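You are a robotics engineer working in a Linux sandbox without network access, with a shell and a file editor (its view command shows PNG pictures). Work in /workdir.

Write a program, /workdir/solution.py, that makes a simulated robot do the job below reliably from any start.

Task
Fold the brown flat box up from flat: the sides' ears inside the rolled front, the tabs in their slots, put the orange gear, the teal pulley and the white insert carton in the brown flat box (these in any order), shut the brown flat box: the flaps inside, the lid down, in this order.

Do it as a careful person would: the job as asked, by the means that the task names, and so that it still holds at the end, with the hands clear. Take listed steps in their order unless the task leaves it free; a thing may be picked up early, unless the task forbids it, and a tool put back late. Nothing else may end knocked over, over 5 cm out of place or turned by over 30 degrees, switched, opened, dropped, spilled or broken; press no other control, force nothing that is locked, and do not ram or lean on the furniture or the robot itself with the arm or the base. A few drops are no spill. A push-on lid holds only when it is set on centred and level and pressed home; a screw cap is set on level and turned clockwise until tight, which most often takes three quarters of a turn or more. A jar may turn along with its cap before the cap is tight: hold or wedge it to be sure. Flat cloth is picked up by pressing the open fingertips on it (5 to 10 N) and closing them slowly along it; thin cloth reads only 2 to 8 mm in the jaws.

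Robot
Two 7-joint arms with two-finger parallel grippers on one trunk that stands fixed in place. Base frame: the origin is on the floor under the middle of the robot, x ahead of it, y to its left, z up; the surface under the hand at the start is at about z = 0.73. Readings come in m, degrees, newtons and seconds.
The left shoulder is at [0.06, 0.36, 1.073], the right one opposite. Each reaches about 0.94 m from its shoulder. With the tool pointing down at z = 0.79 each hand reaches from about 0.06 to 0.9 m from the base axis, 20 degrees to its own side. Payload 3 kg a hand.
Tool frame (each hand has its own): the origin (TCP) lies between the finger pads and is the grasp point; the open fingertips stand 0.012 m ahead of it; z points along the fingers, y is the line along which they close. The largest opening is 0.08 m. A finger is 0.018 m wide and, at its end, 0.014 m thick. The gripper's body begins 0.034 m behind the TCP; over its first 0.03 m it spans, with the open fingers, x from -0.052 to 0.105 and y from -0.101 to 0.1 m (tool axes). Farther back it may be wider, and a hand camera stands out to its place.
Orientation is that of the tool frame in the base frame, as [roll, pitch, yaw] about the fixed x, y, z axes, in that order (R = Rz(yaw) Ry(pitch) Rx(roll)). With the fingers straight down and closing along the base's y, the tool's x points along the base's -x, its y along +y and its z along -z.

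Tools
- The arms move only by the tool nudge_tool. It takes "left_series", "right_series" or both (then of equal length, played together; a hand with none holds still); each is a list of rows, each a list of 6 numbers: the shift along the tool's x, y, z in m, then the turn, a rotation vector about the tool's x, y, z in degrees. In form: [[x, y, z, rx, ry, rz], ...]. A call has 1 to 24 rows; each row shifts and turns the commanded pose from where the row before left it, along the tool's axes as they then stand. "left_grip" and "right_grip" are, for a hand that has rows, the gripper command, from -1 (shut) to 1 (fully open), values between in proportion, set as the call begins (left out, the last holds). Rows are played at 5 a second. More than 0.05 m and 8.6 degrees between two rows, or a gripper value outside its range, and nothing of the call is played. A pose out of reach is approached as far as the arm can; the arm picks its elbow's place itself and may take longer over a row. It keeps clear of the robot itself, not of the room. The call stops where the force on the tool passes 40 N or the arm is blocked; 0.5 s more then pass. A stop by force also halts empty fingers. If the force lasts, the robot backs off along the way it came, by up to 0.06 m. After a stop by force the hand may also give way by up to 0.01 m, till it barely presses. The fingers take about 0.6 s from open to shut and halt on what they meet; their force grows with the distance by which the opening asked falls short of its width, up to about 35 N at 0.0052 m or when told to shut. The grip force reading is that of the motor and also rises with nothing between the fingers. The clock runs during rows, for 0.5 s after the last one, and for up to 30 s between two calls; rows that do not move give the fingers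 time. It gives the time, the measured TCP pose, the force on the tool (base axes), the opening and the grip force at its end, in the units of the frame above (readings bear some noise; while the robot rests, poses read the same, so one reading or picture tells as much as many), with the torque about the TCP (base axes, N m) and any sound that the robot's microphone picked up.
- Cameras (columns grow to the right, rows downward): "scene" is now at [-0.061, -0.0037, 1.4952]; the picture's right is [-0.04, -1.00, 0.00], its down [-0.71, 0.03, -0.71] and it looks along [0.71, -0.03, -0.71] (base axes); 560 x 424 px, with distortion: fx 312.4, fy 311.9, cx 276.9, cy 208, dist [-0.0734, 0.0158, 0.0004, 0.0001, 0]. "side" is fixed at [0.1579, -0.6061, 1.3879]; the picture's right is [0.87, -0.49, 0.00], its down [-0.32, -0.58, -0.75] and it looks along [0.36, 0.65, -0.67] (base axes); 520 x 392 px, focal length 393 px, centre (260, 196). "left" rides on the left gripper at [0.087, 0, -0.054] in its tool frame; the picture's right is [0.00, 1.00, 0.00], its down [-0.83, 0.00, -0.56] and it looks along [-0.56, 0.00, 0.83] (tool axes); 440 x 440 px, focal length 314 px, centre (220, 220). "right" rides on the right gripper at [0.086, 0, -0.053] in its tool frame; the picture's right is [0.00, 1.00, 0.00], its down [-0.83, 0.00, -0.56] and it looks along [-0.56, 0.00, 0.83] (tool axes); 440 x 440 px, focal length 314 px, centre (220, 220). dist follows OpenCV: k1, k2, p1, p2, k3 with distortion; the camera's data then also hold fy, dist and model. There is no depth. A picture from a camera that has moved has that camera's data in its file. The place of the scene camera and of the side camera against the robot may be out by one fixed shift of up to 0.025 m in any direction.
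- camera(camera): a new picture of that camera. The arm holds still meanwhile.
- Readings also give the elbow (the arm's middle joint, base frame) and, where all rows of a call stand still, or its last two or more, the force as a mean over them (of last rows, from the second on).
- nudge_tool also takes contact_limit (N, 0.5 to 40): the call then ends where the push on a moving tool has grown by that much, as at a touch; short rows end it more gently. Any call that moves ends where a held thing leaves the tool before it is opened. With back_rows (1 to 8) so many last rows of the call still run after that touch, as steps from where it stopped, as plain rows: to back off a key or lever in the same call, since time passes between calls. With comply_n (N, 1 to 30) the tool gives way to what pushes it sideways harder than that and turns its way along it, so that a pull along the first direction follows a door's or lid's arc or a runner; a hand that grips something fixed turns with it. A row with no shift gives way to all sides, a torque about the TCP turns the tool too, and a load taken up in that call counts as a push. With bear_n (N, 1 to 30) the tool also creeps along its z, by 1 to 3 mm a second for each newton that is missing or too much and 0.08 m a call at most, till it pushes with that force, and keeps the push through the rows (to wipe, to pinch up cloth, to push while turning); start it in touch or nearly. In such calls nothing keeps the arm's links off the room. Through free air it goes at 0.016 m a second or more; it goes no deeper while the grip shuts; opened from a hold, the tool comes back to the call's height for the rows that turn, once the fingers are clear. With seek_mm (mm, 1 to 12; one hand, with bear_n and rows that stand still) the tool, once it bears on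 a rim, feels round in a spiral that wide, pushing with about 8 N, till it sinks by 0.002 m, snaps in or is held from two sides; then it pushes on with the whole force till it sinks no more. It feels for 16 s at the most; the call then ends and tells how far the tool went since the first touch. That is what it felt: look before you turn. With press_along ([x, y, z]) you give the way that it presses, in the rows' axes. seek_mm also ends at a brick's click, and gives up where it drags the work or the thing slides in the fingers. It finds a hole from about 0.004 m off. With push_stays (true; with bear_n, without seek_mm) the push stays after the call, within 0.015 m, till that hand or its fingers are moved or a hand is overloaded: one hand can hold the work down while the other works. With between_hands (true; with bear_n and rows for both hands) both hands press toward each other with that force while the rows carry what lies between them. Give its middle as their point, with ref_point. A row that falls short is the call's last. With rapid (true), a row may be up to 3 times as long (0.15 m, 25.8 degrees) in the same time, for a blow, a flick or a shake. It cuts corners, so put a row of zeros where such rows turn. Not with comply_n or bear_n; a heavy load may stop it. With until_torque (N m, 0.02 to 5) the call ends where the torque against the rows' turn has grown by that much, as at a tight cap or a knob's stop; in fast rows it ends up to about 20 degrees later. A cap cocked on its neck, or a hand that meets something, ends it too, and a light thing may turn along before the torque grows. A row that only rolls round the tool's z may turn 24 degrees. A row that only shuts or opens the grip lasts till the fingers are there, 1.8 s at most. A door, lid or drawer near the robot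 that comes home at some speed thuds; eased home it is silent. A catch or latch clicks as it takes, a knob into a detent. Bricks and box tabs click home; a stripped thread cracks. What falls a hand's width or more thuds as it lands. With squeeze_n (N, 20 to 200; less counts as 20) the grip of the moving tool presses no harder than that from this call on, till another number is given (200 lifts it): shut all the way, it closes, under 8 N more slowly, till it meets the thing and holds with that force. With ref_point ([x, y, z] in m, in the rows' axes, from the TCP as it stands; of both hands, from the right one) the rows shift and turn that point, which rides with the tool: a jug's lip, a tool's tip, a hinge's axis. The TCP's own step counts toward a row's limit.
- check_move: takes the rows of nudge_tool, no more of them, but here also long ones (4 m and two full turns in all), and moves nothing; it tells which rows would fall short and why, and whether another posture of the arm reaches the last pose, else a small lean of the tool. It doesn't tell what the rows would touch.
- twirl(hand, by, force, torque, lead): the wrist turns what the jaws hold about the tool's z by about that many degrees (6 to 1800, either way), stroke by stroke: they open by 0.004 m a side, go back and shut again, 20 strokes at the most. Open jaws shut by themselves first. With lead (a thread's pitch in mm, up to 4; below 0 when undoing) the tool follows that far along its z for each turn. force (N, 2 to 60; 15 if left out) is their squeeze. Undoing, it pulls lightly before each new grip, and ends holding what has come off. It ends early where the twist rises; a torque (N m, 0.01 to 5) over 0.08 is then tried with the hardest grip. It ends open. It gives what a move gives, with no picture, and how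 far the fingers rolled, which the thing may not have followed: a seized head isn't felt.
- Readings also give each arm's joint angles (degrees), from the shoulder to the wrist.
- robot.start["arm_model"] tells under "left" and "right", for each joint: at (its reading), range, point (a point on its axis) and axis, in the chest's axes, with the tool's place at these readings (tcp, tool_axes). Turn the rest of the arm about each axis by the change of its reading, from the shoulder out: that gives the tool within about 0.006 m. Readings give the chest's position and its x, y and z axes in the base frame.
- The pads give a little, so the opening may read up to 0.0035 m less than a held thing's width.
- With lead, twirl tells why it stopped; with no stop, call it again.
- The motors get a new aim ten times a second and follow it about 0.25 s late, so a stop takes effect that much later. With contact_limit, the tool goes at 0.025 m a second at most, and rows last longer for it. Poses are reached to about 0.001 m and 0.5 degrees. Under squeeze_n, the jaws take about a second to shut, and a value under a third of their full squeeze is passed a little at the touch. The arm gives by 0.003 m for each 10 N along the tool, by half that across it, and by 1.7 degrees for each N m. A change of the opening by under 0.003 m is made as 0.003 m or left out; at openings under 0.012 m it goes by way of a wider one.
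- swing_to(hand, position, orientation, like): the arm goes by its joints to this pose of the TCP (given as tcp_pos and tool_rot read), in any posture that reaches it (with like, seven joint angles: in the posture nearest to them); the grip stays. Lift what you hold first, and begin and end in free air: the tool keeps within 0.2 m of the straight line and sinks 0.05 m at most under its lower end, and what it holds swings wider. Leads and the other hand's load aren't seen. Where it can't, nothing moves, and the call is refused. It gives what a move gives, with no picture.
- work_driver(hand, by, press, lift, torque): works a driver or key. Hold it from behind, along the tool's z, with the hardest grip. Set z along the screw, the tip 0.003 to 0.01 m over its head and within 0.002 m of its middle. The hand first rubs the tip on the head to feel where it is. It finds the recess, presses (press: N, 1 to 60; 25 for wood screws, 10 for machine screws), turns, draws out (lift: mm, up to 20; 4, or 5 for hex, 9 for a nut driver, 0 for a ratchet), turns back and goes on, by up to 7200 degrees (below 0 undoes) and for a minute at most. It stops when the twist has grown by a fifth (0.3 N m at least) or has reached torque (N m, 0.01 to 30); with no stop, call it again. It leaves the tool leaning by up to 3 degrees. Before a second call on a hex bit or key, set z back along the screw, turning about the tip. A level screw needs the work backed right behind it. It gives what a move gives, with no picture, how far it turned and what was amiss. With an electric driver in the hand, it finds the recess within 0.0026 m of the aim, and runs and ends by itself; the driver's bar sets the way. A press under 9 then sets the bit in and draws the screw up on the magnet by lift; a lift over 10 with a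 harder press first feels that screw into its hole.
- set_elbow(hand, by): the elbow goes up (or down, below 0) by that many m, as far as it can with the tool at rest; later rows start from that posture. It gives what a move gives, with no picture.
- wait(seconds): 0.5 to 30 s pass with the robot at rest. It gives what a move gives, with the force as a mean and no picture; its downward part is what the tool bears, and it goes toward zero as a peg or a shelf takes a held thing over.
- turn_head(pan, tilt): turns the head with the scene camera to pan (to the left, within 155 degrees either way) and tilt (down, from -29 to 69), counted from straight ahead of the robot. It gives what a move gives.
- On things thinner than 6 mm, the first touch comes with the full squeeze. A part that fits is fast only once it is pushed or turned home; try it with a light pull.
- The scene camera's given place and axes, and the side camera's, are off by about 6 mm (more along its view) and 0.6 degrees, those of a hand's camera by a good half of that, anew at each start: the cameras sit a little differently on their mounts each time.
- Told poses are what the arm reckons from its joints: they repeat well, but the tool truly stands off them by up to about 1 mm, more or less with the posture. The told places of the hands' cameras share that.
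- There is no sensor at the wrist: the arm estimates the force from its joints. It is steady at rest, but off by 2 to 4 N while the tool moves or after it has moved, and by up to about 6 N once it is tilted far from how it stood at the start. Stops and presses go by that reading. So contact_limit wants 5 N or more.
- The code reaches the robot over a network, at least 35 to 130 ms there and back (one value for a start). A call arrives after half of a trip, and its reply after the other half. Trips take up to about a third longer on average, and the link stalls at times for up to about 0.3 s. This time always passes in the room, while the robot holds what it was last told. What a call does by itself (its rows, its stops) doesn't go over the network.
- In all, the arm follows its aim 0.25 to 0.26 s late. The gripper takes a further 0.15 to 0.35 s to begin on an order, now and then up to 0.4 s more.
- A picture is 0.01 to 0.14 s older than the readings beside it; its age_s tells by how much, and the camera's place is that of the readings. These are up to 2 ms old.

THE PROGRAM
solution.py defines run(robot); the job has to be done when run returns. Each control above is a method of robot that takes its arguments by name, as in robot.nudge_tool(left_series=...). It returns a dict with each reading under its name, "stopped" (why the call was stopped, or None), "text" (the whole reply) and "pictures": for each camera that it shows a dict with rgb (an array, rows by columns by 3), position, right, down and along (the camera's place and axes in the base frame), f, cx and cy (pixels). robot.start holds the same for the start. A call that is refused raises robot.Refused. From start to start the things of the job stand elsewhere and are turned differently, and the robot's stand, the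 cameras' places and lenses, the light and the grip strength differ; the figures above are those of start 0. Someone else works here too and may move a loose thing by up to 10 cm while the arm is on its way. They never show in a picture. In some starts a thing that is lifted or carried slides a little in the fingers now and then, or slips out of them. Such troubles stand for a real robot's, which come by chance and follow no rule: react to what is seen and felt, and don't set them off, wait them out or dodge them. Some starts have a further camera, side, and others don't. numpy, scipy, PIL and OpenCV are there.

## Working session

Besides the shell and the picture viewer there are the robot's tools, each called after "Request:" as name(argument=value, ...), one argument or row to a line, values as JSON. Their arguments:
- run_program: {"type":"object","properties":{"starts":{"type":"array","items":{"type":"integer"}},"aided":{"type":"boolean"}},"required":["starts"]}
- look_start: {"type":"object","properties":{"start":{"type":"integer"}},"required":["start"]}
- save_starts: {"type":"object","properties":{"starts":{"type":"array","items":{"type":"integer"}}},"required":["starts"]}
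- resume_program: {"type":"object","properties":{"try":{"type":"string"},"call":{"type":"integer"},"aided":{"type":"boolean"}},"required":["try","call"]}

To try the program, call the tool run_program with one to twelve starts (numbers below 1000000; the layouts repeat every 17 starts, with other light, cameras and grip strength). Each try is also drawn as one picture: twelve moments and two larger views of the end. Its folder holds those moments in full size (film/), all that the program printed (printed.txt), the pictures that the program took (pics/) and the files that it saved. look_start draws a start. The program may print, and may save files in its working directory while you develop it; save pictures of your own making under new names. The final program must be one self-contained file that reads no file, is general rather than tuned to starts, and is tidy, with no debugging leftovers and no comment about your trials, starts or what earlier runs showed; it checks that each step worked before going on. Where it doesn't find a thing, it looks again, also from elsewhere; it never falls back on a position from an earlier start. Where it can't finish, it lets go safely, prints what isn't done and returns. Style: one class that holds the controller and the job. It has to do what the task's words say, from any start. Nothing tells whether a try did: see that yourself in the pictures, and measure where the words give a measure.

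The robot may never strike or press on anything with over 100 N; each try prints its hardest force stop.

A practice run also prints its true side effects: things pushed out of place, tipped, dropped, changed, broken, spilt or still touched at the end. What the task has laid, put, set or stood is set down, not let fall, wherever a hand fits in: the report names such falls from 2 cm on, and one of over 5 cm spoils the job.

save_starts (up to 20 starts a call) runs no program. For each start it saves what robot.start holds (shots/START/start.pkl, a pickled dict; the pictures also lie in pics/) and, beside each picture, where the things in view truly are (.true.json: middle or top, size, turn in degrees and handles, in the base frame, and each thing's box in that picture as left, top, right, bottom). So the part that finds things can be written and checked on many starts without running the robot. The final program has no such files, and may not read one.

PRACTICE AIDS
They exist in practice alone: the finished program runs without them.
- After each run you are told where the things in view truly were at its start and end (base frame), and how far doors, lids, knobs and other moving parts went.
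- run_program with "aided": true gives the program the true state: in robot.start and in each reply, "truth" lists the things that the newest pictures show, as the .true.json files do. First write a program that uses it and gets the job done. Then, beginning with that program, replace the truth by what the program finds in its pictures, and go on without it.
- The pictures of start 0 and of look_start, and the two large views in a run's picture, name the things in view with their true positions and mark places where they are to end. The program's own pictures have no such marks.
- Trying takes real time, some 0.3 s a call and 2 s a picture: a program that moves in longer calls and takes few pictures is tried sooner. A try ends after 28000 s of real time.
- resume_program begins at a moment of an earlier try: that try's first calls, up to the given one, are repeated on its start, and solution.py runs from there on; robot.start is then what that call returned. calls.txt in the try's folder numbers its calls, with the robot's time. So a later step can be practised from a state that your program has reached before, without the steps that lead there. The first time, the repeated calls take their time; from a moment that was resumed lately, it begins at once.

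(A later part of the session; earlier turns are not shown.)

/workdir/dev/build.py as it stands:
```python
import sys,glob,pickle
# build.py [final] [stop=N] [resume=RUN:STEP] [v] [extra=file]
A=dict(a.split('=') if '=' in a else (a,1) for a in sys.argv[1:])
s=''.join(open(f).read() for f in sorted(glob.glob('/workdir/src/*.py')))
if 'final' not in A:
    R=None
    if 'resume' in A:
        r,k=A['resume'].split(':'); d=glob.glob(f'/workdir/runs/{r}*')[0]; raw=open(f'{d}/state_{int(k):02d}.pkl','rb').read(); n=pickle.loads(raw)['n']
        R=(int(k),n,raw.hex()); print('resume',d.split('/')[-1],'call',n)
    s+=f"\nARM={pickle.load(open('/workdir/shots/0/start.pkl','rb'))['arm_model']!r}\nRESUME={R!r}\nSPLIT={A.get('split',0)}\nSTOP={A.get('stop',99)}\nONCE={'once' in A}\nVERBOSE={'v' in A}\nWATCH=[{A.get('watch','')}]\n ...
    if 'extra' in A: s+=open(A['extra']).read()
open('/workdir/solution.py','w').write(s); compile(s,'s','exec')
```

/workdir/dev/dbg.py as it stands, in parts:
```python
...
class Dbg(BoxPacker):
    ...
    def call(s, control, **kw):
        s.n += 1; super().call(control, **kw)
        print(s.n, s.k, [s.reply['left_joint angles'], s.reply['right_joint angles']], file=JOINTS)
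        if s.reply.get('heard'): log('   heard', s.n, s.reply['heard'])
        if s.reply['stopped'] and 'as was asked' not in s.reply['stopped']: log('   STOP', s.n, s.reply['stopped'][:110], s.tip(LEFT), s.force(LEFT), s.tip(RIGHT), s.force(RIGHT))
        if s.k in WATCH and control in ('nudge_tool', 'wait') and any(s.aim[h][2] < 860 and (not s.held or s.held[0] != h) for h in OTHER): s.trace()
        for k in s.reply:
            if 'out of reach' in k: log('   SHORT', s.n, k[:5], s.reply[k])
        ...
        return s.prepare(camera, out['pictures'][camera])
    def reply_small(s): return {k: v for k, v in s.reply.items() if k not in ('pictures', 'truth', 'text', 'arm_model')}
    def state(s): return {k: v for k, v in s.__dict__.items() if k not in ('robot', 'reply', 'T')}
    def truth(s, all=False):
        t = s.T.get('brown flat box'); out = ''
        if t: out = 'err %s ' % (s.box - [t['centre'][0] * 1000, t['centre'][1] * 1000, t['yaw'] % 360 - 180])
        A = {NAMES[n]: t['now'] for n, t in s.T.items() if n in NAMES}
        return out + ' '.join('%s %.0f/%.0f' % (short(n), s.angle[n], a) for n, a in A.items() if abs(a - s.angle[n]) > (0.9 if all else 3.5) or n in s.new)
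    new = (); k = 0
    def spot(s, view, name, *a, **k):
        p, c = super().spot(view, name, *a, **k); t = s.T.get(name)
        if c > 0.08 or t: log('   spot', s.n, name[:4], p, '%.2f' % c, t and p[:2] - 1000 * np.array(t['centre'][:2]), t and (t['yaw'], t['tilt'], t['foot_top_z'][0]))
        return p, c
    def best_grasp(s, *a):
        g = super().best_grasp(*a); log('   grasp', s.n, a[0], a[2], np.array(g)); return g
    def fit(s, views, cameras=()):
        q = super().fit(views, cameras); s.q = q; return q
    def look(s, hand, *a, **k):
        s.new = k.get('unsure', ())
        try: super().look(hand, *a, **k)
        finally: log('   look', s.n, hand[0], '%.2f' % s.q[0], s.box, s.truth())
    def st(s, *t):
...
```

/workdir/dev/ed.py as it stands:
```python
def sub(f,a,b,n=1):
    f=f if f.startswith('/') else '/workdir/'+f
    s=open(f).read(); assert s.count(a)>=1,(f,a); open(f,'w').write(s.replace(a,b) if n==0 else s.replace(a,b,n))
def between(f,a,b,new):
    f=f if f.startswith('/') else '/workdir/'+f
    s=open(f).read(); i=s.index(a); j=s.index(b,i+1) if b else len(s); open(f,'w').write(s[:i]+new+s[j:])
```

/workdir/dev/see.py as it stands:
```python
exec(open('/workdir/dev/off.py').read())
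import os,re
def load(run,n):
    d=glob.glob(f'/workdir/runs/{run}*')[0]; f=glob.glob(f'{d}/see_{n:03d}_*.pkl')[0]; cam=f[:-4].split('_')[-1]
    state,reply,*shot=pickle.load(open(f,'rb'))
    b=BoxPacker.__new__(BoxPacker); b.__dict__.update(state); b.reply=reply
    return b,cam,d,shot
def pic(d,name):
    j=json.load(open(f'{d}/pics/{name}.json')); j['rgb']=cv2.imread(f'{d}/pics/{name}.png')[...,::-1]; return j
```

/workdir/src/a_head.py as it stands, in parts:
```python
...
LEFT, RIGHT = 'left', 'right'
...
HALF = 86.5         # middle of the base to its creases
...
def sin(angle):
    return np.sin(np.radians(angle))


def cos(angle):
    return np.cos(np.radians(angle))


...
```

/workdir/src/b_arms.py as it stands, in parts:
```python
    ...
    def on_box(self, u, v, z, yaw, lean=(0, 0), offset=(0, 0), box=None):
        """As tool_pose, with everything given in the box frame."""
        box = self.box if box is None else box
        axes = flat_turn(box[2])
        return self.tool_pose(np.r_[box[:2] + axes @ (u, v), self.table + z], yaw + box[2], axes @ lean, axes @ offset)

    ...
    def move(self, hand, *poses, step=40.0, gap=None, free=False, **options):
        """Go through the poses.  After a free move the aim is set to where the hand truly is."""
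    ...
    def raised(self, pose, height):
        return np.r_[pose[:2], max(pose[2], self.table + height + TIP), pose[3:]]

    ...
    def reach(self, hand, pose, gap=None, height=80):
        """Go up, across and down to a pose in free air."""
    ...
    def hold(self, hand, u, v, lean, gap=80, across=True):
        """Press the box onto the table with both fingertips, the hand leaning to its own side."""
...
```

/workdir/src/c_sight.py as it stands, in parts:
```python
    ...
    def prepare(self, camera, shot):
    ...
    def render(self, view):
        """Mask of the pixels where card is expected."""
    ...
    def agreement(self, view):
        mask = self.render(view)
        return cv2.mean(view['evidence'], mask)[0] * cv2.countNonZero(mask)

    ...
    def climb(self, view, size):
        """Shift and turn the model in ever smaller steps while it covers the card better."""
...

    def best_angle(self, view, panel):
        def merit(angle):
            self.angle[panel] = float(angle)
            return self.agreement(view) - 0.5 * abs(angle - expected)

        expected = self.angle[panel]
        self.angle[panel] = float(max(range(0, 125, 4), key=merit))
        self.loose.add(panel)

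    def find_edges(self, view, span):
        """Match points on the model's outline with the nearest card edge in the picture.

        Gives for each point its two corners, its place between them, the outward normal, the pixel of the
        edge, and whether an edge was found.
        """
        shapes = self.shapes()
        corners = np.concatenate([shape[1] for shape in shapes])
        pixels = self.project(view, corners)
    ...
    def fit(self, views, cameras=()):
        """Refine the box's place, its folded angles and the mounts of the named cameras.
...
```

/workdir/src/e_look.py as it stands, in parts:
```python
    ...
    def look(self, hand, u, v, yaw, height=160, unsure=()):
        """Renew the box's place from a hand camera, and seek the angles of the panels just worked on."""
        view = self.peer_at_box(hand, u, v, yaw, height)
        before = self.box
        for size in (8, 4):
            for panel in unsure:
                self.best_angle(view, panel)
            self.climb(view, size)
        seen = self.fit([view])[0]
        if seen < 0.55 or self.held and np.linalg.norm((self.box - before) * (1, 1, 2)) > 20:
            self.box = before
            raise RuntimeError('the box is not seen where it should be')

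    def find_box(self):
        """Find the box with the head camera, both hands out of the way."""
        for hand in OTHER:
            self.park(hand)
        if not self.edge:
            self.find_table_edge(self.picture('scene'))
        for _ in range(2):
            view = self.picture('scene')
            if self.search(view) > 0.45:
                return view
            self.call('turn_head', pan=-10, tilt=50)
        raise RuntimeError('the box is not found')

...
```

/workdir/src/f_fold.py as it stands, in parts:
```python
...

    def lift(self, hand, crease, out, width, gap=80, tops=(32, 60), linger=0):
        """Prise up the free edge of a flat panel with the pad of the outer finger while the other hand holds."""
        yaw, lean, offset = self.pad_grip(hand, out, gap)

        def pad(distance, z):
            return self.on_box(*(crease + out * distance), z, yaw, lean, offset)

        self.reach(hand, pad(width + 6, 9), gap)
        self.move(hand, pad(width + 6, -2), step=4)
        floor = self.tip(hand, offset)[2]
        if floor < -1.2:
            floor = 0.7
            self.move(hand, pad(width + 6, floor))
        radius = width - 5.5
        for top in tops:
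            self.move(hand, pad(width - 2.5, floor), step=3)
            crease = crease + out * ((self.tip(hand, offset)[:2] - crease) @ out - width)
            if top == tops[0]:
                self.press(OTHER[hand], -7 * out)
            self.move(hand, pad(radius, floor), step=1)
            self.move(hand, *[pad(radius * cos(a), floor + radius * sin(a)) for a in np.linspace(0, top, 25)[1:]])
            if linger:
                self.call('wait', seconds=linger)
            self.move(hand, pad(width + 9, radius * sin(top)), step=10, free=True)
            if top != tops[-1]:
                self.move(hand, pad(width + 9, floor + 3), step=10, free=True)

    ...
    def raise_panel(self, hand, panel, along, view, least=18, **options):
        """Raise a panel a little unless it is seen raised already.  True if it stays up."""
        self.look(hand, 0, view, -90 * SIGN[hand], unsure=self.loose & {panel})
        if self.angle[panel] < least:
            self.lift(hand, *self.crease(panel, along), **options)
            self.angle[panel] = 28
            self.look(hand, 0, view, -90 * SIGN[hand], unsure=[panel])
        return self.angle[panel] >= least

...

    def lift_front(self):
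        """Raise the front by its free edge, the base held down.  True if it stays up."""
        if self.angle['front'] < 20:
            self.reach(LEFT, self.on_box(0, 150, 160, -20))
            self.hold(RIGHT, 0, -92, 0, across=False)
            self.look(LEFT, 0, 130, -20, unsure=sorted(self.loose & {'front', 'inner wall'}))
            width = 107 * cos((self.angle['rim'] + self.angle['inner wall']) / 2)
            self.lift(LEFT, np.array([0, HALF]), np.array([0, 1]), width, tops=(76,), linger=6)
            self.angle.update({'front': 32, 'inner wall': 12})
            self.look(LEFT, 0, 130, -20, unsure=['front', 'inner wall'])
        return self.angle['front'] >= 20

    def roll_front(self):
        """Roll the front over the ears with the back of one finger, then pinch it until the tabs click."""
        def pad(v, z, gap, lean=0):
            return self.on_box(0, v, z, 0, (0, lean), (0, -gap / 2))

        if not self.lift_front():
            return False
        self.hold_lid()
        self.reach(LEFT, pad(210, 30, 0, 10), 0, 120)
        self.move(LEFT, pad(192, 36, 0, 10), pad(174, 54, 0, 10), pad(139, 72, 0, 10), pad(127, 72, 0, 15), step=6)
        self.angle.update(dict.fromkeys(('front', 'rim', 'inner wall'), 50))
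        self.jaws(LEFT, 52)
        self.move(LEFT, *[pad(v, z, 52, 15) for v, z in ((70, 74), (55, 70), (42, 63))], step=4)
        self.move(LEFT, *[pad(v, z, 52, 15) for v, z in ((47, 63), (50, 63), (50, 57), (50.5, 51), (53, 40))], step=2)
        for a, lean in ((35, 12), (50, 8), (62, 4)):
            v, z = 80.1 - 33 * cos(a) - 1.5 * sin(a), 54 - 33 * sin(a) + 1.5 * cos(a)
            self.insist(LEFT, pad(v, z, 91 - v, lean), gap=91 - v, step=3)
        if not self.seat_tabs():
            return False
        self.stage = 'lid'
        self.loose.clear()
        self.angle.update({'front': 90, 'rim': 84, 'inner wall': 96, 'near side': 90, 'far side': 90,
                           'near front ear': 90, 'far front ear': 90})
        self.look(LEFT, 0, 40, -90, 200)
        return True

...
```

```bash
cd /workdir; python3 - <<'E'
exec(open('/workdir/dev/ed.py').read())
F='src/f_fold.py'
sub(F,"""            if linger:
                self.call('wait', seconds=linger)
""","")
sub(F,", linger=0):","):")
between(F,"    def lift_front(self","    def roll_front",'''    def lift_front(self):
        """Prise up the free edge of the front, then swing the whole front up by it.  True if it stays well up."""
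        def pad(a, out=0):
            return self.on_box(0, HALF + 100 * cos(a) + out, 2 + 80 * sin(a), 0, (0, 4 + a / 9), (0, 25))

        def edge_height():
            return 54.4 * sin(self.angle['front']) + 52.5 * sin(self.angle['front'] + self.angle['inner wall'])

        chain = ('front', 'inner wall')
        if self.angle['front'] >= 20:
            return True
        self.reach(LEFT, self.on_box(0, 150, 160, -20))
        self.hold(RIGHT, 0, -92, 0, across=False)
        self.look(LEFT, 0, 130, -20, unsure=[panel for panel in chain if panel in self.loose])
        if edge_height() < 10:
            self.lift(LEFT, np.array([0, 141]), np.array([0, 1]), 52.5)
            self.angle['inner wall'] = 22
            self.look(LEFT, 0, 130, -20, unsure=['inner wall'])
        if edge_height() < 10:
            return False
        first = np.interp(edge_height(), (20, 75), (0, 43))
        self.reach(LEFT, pad(first, 16), 50, 110)
        self.move(LEFT, *[pad(a) for a in np.linspace(first, 88, 24)])
        self.call('wait', seconds=6)
        self.move(LEFT, pad(88, 50), self.raised(pad(88, 100), 105), step=10, free=True)
        self.angle.update({'front': 36, 'inner wall': 22})
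        self.look(LEFT, 0, 130, -20, unsure=chain)
        return self.angle['front'] >= 20

''')
E
python3 dev/build.py resume=060_start0:11 stop=13 watch=11,12 split=4 once
```

```text
resume 060_start0 call 153
```

Request:
resume_program(
  try="060_start0",
  call=153,
  aided=true,
)

```text
start 0: the program ran to its end; ended at 411 s after 101 calls; force stops 0; side effects: parts box is still touched; parts box back is still touched; parts box lid is still touched; picture: runs/064_start0/film.png
truly, at the start (base frame, m): brown flat box middle [0.545, -0.053, 0.731], turned 163.0 degrees; orange gear middle [0.502, 0.215, 0.741], turned 60.0 degrees; brown flat box inside top [0.544, -0.054, 0.733], turned 163.0 degrees; teal pulley middle [0.651, 0.23, 0.74], turned 124.0 degrees; white insert carton middle [0.733, 0.132, 0.74], turned -92.0 degrees; brown flat box left back ear middle [0.618, -0.193, 0.731], turned to 0.0 degrees (shut 90.0, open 0.0); brown flat box back wall middle [0.511, -0.16, 0.731], turned to -0.0 degrees (shut 90.0, open 0.0); brown flat box left lid wing middle [0.575, -0.295, 0.731], turned to 0.0 degrees (shut 90.0, open 0.0); brown flat box left side middle [0.652, -0.086, 0.731], turned to 0.0 degrees (shut 90.0, open 0.0); brown flat box right front ear middle [0.471, 0.088, 0.731], turned to -0.0 degrees (shut 90.0, open 0.0); brown flat box lid middle [0.479, -0.262, 0.731], turned to -0.0 degrees (shut 90.0, open 0.0); brown flat box inner wall middle [0.595, 0.109, 0.731], turned to -0.0 degrees (shut 90.0, open 0.0); brown flat box wall top middle [0.587, 0.082, 0.731], turned to -0.0 degrees (shut 90.0, open 0.0); brown flat box right back ear middle [0.404, -0.126, 0.731], turned to 0.0 degrees (shut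 90.0, open 0.0); brown flat box front wall middle [0.578, 0.055, 0.731], turned to -0.0 degrees (shut 90.0, open 0.0); brown flat box right lid wing middle [0.381, -0.234, 0.731], turned to 0.0 degrees (shut 90.0, open 0.0)
truly, at the end (base frame, m): brown flat box middle [0.575, -0.074, 0.731], turned 178.0 degrees; orange gear middle [0.502, 0.215, 0.741], turned 60.0 degrees; brown flat box inside top [0.575, -0.075, 0.733], turned 178.0 degrees; teal pulley middle [0.651, 0.23, 0.74], turned 124.0 degrees; white insert carton middle [0.733, 0.132, 0.74], turned -92.0 degrees; brown flat box back wall middle [0.571, -0.186, 0.731], turned to -0.0 degrees (shut 90.0, open 0.0); brown flat box left back ear middle [0.633, -0.161, 0.76], turned to 86.0 degrees (shut 90.0, open 0.0); brown flat box right back ear middle [0.511, -0.156, 0.76], turned to 86.0 degrees (shut 90.0, open 0.0); brown flat box inner wall middle [0.581, 0.072, 0.784], turned to 30.3 degrees (shut 90.0, open 0.0); brown flat box left side middle [0.665, -0.077, 0.757], turned to 82.5 degrees (shut 90.0, open 0.0); brown flat box right side middle [0.486, -0.07, 0.757], turned to 83.5 degrees (shut 90.0, open 0.0); brown flat box lid middle [0.566, -0.293, 0.731], turned to 0.0 degrees (shut 90.0, open 0.0); brown flat box wall top middle [0.581, 0.06, 0.759], turned to 7.0 degrees (shut 90.0, open 0.0); brown flat box right front ear middle [0.519, 0.014, 0.76], turned to 85.9 degrees (shut 90.0, open 0.0); brown flat box front wall middle [0.58, 0.035, 0.744], turned to 29.8 degrees (shut 90.0, open 0.0); brown flat box left lid wing middle [0.668, -0.3, 0.732], turned to 0.3 degrees (shut 90.0, open 0.0)
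truly, parts that move: brown flat box left back ear turns from 90 (shut) to 0 (open) degrees: 0 at the start, 0 to 86 on the way, 86 at the end; brown flat box back wall turns from 90 (shut) to 0 (open) degrees: -0 at the start, -0.1 to -0 on the way, -0 at the end; brown flat box left lid wing turns from 90 (shut) to 0 (open) degrees: 0 at the start, 0 to 0.3 on the way, 0.3 at the end; brown flat box left side turns from 90 (shut) to 0 (open) degrees: 0 at the start, 0 to 82.6 on the way, 82.5 at the end; brown flat box right front ear turns from 90 (shut) to 0 (open) degrees: -0 at the start, -0 to 86 on the way, 85.9 at the end; brown flat box lid turns from 90 (shut) to 0 (open) degrees: -0 at the start, -0 to 0.1 on the way, 0 at the end; brown flat box inner wall turns from 90 (shut) to 0 (open) degrees: -0 at the start, -0 to 55.6 on the way, 30.3 at the end; brown flat box wall top turns from 90 (shut) to 0 (open) degrees: -0 at the start, -0.1 to 17.9 on the way, 7 at the end
```

```bash
cd /workdir; cut -c1-150 runs/064_start0/log.txt | tail -n +12 | sed 's/g[0-9.]*\/[0-9]* //' | grep -E "=|look|FAIL|heard|END|STOP|TROU|^1" | head -70; python3 dev/clr.py 064 40
```

```text
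    . 194 l [  1 153   5] [ 2 11  0] [ 1 -1  1] t0 FR=2
    . 196 l [  1 152   9] [-1 13  0] [ 1 -1  1] t0 RI=2
    . 198 l [  1 152  14] [-2 12  1] [ 1 -1  1] t0 iw=4 RI=5
    . 200 l [  1 151  18] [-2 13  1] [ 1 -1  1] t0 iw=6 RI=7
    . 202 l [  1 149  22] [ 0 12  2] [ 1 -1  1] t0 iw=10 RI=10
    . 204 l [  1 147  26] [ 1 12  3] [ 1 -1  1] t0 iw=14 RI=14
    . 206 l [  1 162  27] [ 1 -1  2] [ 1 -1  1] t0 iw=0 RI=-0 FR=0
    . 214 l [  0 152   8] [-1 11 -1] [ 1 -1  1] t0 FR=2
    . 216 l [  1 151  16] [-2 13  2] [ 1 -1  1] t0 iw=6 RI=6
    . 218 l [  1 148  24] [ 0 13  3] [ 1 -1  1] t0 iw=11 RI=11
    . 220 l [  1 143  32] [-3 14  5] [ 1 -1  1] t0 iw=21 RI=16 FR=-0
    . 222 l [  1 136  39] [-5 12  9] [ 1 -1  1] t0 iw=32
    . 224 l [  1 128  45] [-1  9 10] [ 1 -1  1] t0 iw=45
    . 226 l [  0 162  42] [ 1 -1  1] [ 1 -1  1] t0 iw=18 RI=3
   look 231 l 0.88 [573.9 -73.3  -2.6] err [-1.1  0.7 -0.6] iw 22/18
    . 234 l [  0 178   3] [ 0 -1  3] [ 1 -1  1] t0 iw=15 RI=1
    . 236 l [  0 160  19] [ 2  1 -1] [ 1 -1  1] t0 iw=23 RI=6 FR=3
    . 238 l [  1 152  41] [-1  2  0] [ 1 -1  1] t0 iw=29 RI=9 FR=9
    . 240 l [  0 137  59] [-1  1 -1] [ 1 -1  1] t0 iw=37 RI=13 FR=16
    . 242 l [  0 117  74] [0 3 1] [ 1 -1  1] t0 iw=43 RI=16 FR=26
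    . 244 l [ 0 93 85] [0 3 3] [ 1 -1  1] t0 iw=50 RI=18 FR=40
    . 246 l [ 0 66 89] [2 3 4] [ 1 -1  1] t0 iw=56 FR=57
    . 250 l [  0 166 105] [ 1 -1  1] [ 1 -1  1] t0 iw=30 RI=7 FR=30
   look 253 l 0.53 [573.9 -73.3  -2.6] err [-1.1  0.7 -0.6] iw 22/30 fs 78/82 RI 0/7 FR 40/30
   TROUBLE 253 the box is not seen where it should be
END 254 t 410 err [-1.1  0.7 -0.6] BA 0/-0 fbe 86/86 nbe 86/86 iw 22/30 fs 78/82 ns 84/84 LI 0/0 RI 0/7 nfe 86/86 FR 40/30 fw 0/0
064_start0 11:6 hand-hand@246
```

```bash
cd /workdir; python3 - <<'E'
exec(open('/workdir/dev/ed.py').read())
between('src/c_sight.py',"    def best_angle(self","    def find_edges",'''    def best_angles(self, view, panels):
        """Try all angles of the given panels, favouring those near the expected ones."""
        def merit(angles):
            self.angle.update(zip(panels, map(float, angles)))
            return self.agreement(view) - 0.5 * np.abs(angles - expected).sum()

        expected = np.array([self.angle[panel] for panel in panels])
        merit(max(itertools.product(range(0, 125, 4), repeat=len(panels)), key=merit))
        self.loose.update(panels)

''')
sub('src/e_look.py',"""            for panel in unsure:
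                self.best_angle(view, panel)
""","""            self.best_angles(view, unsure)
""")
sub('src/f_fold.py',"4 + a / 9","4 + a / 7")
sub('src/f_fold.py',"{'front': 36, 'inner wall': 22}","{'front': 30, 'inner wall': 36}")
sub('src/f_fold.py',"unsure=self.loose & {panel})","unsure=[panel] * (panel in self.loose))")
E
python3 dev/build.py final; ls runs/064_start0/pics | tail -5;  python3 - <<'E'
exec(open('dev/see.py').read())
import time
b,cam,d,_=load('064_start0',253); sh=pic(d,sorted(f for f in os.listdir(d+'/pics') if f.endswith('left.png'))[-1][:-4]); v=b.prepare(cam,sh)
b.peer_at_box=lambda *a: v
t=time.time()
try: b.look('left',0,0,0,unsure=['front','inner wall'])
except RuntimeError as e: print(e)
print(time.time()-t,b.box,{k:round(a) for k,a in b.angle.items() if a},b.fit([v]))
im=sh['rgb'].copy(); im[v['clear']==0]//=3; m=b.render(v); im[cv2.morphologyEx(m,cv2.MORPH_GRADIENT,np.ones((2,2)))>0]=(0,255,0)
cv2.imwrite('/tmp/a.png',im[...,::-1])
E
```

```text
285_scene.png
287_left.json
287_left.png
288_scene.json
288_scene.png
the box is not seen where it should be
3.80203914642334 [573.9 -73.3  -2.6] {'front': 40, 'inner wall': 22, 'near side': 84, 'near front ear': 86, 'near back ear': 86, 'far side': 78, 'far front ear': 86, 'far back ear': 86} [np.float64(0.7719298245614035)]
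```

View /tmp/a.png

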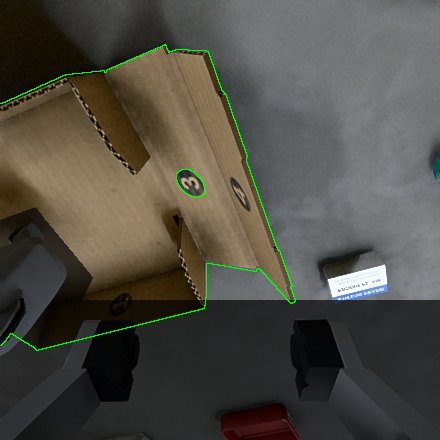

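```bash
cd /workdir; python3 - <<'E'
exec(open('dev/see.py').read())
np.set_printoptions(precision=1,suppress=True,linewidth=200)
b,cam,d,_=load('064_start0',253); sh=pic(d,'287_left'); v=b.prepare(cam,sh); box=b.box.copy(); A=dict(b.angle); print(box, b.loose)
for rim in (0,7):
  for f in (24,28,32,36,40,44):
    r=[]
    for w in (16,20,24,28,32,36,40,44):
        b.angle.update({'front':f,'inner wall':w-rim,'rim':rim}); r.append(b.agreement(v))
    print(rim,f,np.array(r).astype(int)-45000)
out=[]
for f,rim,w in ((30,7,30),(30,0,37),(40,0,22)):
    b.box=box.copy(); b.angle=dict(A); b.angle.update({'front':f,'inner wall':w,'rim':rim}); b.loose|={'front','inner wall'}
    im=sh['rgb'].copy(); m=b.render(v); im[cv2.morphologyEx(m,cv2.MORPH_GRADIENT,np.ones((2,2)))>0]=(0,255,0); out.append(im[:330,:330])
    print(b.fit([v]),b.box,{k:round(a) for k,a in b.angle.items() if a})
cv2.imwrite('/tmp/a.png',np.hstack(out)[...,::-1])
E
```

```text
[573.9 -73.3  -2.6] {'inner wall', 'far side', 'near side'}
0 24 [-6012 -5130 -4270 -3027 -1636  -164  1483  3224]
0 28 [-4408 -3274 -1945  -506  1062  2781  4657  3522]
0 32 [-2130  -773   738  2382  4134  4113  2265   455]
0 36 [  331  1957  3587  4315  2511   639 -1079 -2698]
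0 40 [ 3108  4278  2518   647 -1055 -2714 -4014 -4137]
0 44 [ 2335   490 -1266 -2858 -4427 -5375 -5492 -5558]
7 24 [-5866 -5029 -4101 -2851 -1452    74  1697  3523]
7 28 [-4262 -3043 -1722  -239  1345  3085  4849  3298]
7 32 [-1931  -545   987  2636  4422  3813  1993   146]
7 36 [  620  2192  3819  3975  2168   309 -1388 -2996]
7 40 [ 3365  3953  2115   285 -1406 -3023 -4264 -4384]
7 44 [ 1923    83 -1563 -3178 -4755 -5603 -5721 -5773]
[np.float64(0.8135593220338984)] [574.9 -73.3  -2.5] {'front': 30, 'rim': 7, 'inner wall': 31, 'near side': 83, 'near front ear': 86, 'near back ear': 86, 'far side': 82, 'far front ear': 86, 'far back ear': 86}
[np.float64(0.7851239669421488)] [575.  -73.2  -2.5] {'front': 30, 'inner wall': 38, 'near side': 83, 'near front ear': 86, 'near back ear': 86, 'far side': 82, 'far front ear': 86, 'far back ear': 86}
[np.float64(0.6991150442477876)] [574.5 -72.9  -2.5] {'front': 32, 'inner wall': 34, 'near side': 83, 'near front ear': 86, 'near back ear': 86, 'far side': 82, 'far front ear': 86, 'far back ear': 86}
```

View /tmp/a.png

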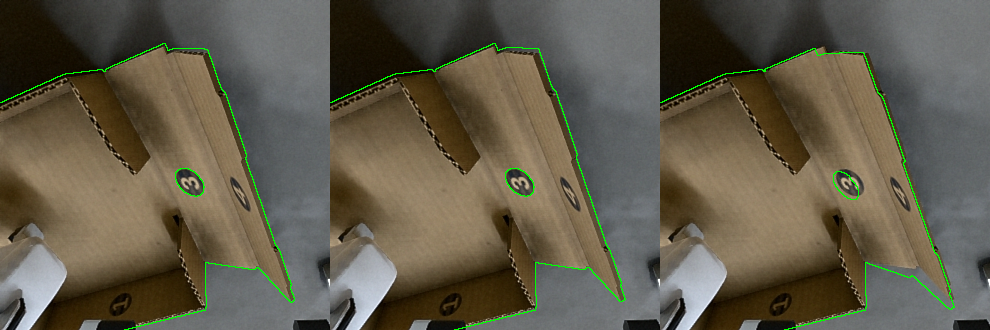

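```bash
cd /workdir; cat dev/off.py | head -5; python3 - <<'E'
exec(open('dev/see.py').read())
np.set_printoptions(precision=1,suppress=True,linewidth=200)
b,cam,d,_=load('064_start0',253); sh=pic(d,'287_left'); v=b.prepare(cam,sh)
for size in (8,4):
    b.best_angles(v,['front','inner wall']); print(b.angle['front'],b.angle['inner wall'],b.agreement(v)); b.climb(v,size); print(b.box,b.agreement(v))
print(b.fit([v]),b.box,b.angle['front'],b.angle['inner wall'])
E
```

```text
import sys,pickle,time,json,glob; sys.path.insert(0,'/workdir/dev')
import numpy as np, cv2
np.set_printoptions(precision=1,suppress=True,linewidth=200)
src=''.join(open(f).read() for f in sorted(glob.glob('/workdir/src/*.py')))
exec(src)
28.0 40.0 49657.74712669849
[565.9 -73.3  -2.6] 50148.46926933527
40.0 20.0 50486.97862273455
[563.9 -73.3  -2.6] 50573.93021738529
[np.float64(0.532258064516129)] [568.  -71.8  -2.2] 39.644276401099155 21.776447696901364
```

```bash
cd /workdir; python3 - <<'E'
exec(open('/workdir/dev/ed.py').read())
between('src/e_look.py',"        before = self.box\n        for size in (8, 4):","    def find_box",'''        before, angles, fits = self.box, self.angle, []
        for sizes in ((0,), (8, 4)):
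            self.box, self.angle = before, dict(angles)
            for size in sizes:
                self.best_angles(view, unsure)
                self.climb(view, size)
            fits.append((self.fit([view])[0], self.box, self.angle))
            if fits[-1][0] > 0.8:
                break
        seen, self.box, self.angle = max(fits, key=lambda fit: fit[0])
        if seen < 0.55 or self.held and np.linalg.norm((self.box - before) * (1, 1, 2)) > 20:
            self.box, self.angle = before, angles
            raise RuntimeError('the box is not seen where it should be')

''')
sub('dev/dbg.py',"q = super().fit(views, cameras); s.q = q; return q","q = super().fit(views, cameras); s.q = q; s.qs += [round(q[0], 2)]; return q")
sub('dev/dbg.py',"s.new = k.get('unsure', ())","s.new = k.get('unsure', ()); s.qs = []")
sub('dev/dbg.py',"'%.2f' % s.q[0], s.box","*s.qs, s.box")
sub('dev/dbg.py',"new = (); k = 0","new = (); k = 0; qs = []")
E
ls runs/060_start12/pics | head -14 | tr '\n' ' '; ls runs/060_start12/see* | wc -l; ls runs/060_start12/pics/*.png | wc -l; grep look runs/060_start12/log.txt | cut -c1-120 | tail -22
```

```text
000_left.json 000_left.png 000_right.json 000_right.png 000_scene.json 000_scene.png 000_side.json 000_side.png 003_scene.json 003_scene.png 004_scene.json 004_scene.png 014_right.json 014_right.png 47
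51
   look 107 r 1.00 [ 625.1 -150.1   -1. ] err [0.1 0.9 0. ] fs 82/82 ns 55/51
   look 115 r 1.00 [ 626.8 -149.8   -0.6] err [-0.2  1.2  0.4] ns 84/83
   look 141 l 1.00 [ 625.5 -150.5   -1. ] err [-1.5  0.5 -0. ] 
   look 161 l 0.99 [ 625.4 -150.5   -0.9] err [-0.6  0.5  0.1] 
   look 176 l 0.95 [ 625.  -150.1   -0.8] err [-2.   0.9  0.2] iw 21/19
   look 178 l 0.98 [ 626.  -150.5   -0.7] err [-1.   0.5  0.3] iw 23/19 RI -2/2
   look 201 l 0.88 [ 626.1 -150.    -1. ] err [-0.9  0.  -0. ] RI 84/80
   look 208 r 1.00 [ 626.6 -149.3   -0.6] err [0.6 0.7 0.4] RI 84/80
   look 217 r 0.88 [610.4 -64.1  -0.2] err [ 0.4  0.9 -0.2] RI 84/80
   look 292 r 0.98 [608.9 -64.8   0.1] err [-1.1  0.2  0.1] RI 84/80
   look 309 r 0.99 [607.4 -64.3   0.7] err [-1.6  0.7  0.7] nw 47/28 RI 84/80
   look 317 r 1.00 [607.7 -64.    0.7] err [-1.3  0.   0.7] nw 93/93 RI 84/80
   look 319 r 1.00 [607.5 -64.3   0.7] err [-1.5 -0.3  0.7] RI 84/80
   look 336 r 1.00 [607.9 -64.3   0.1] err [-1.1  0.7  0.1] fw 31/30 RI 84/80
   look 344 r 1.00 [607.  -65.5   0.2] err [-3.  -0.5  0.2] fw 92/92 RI 84/80
   look 355 r 1.00 [607.3 -61.7   0. ] err [-1.7  0.3  0. ] RI 84/80
   look 371 r 1.00 [607.5 -61.7  -0. ] err [-1.5  0.3 -0. ] FL 3/2 RI 84/80
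   look 374 r 1.00 [606.5 -62.1   0.1] err [-2.5 -0.1  0.1] FL 4/2 RI 84/80
   look 388 r 0.99 [607.1 -61.6   0. ] err [-1.9  0.4  0. ] FL 16/17 RI 84/80
   look 396 r 0.95 [607.8 -59.7  -0.1] err [-1.2  2.3 -0.1] FL 54/57 RI 84/80
   look 400 r 0.97 [605.8 -58.5  -0.4] err [-1.2  0.5  0.6] RI 84/80
   look 433 r 0.75 [605.4 -49.9   0. ] err [-1.6  2.1  0. ] LI 79/94 RI 84/80 BA 99/88 fbe 86/90
```

```bash
cd /workdir; nproc; python3 dev/build.py; cp -r src bak/src_065
```

```text
2
```

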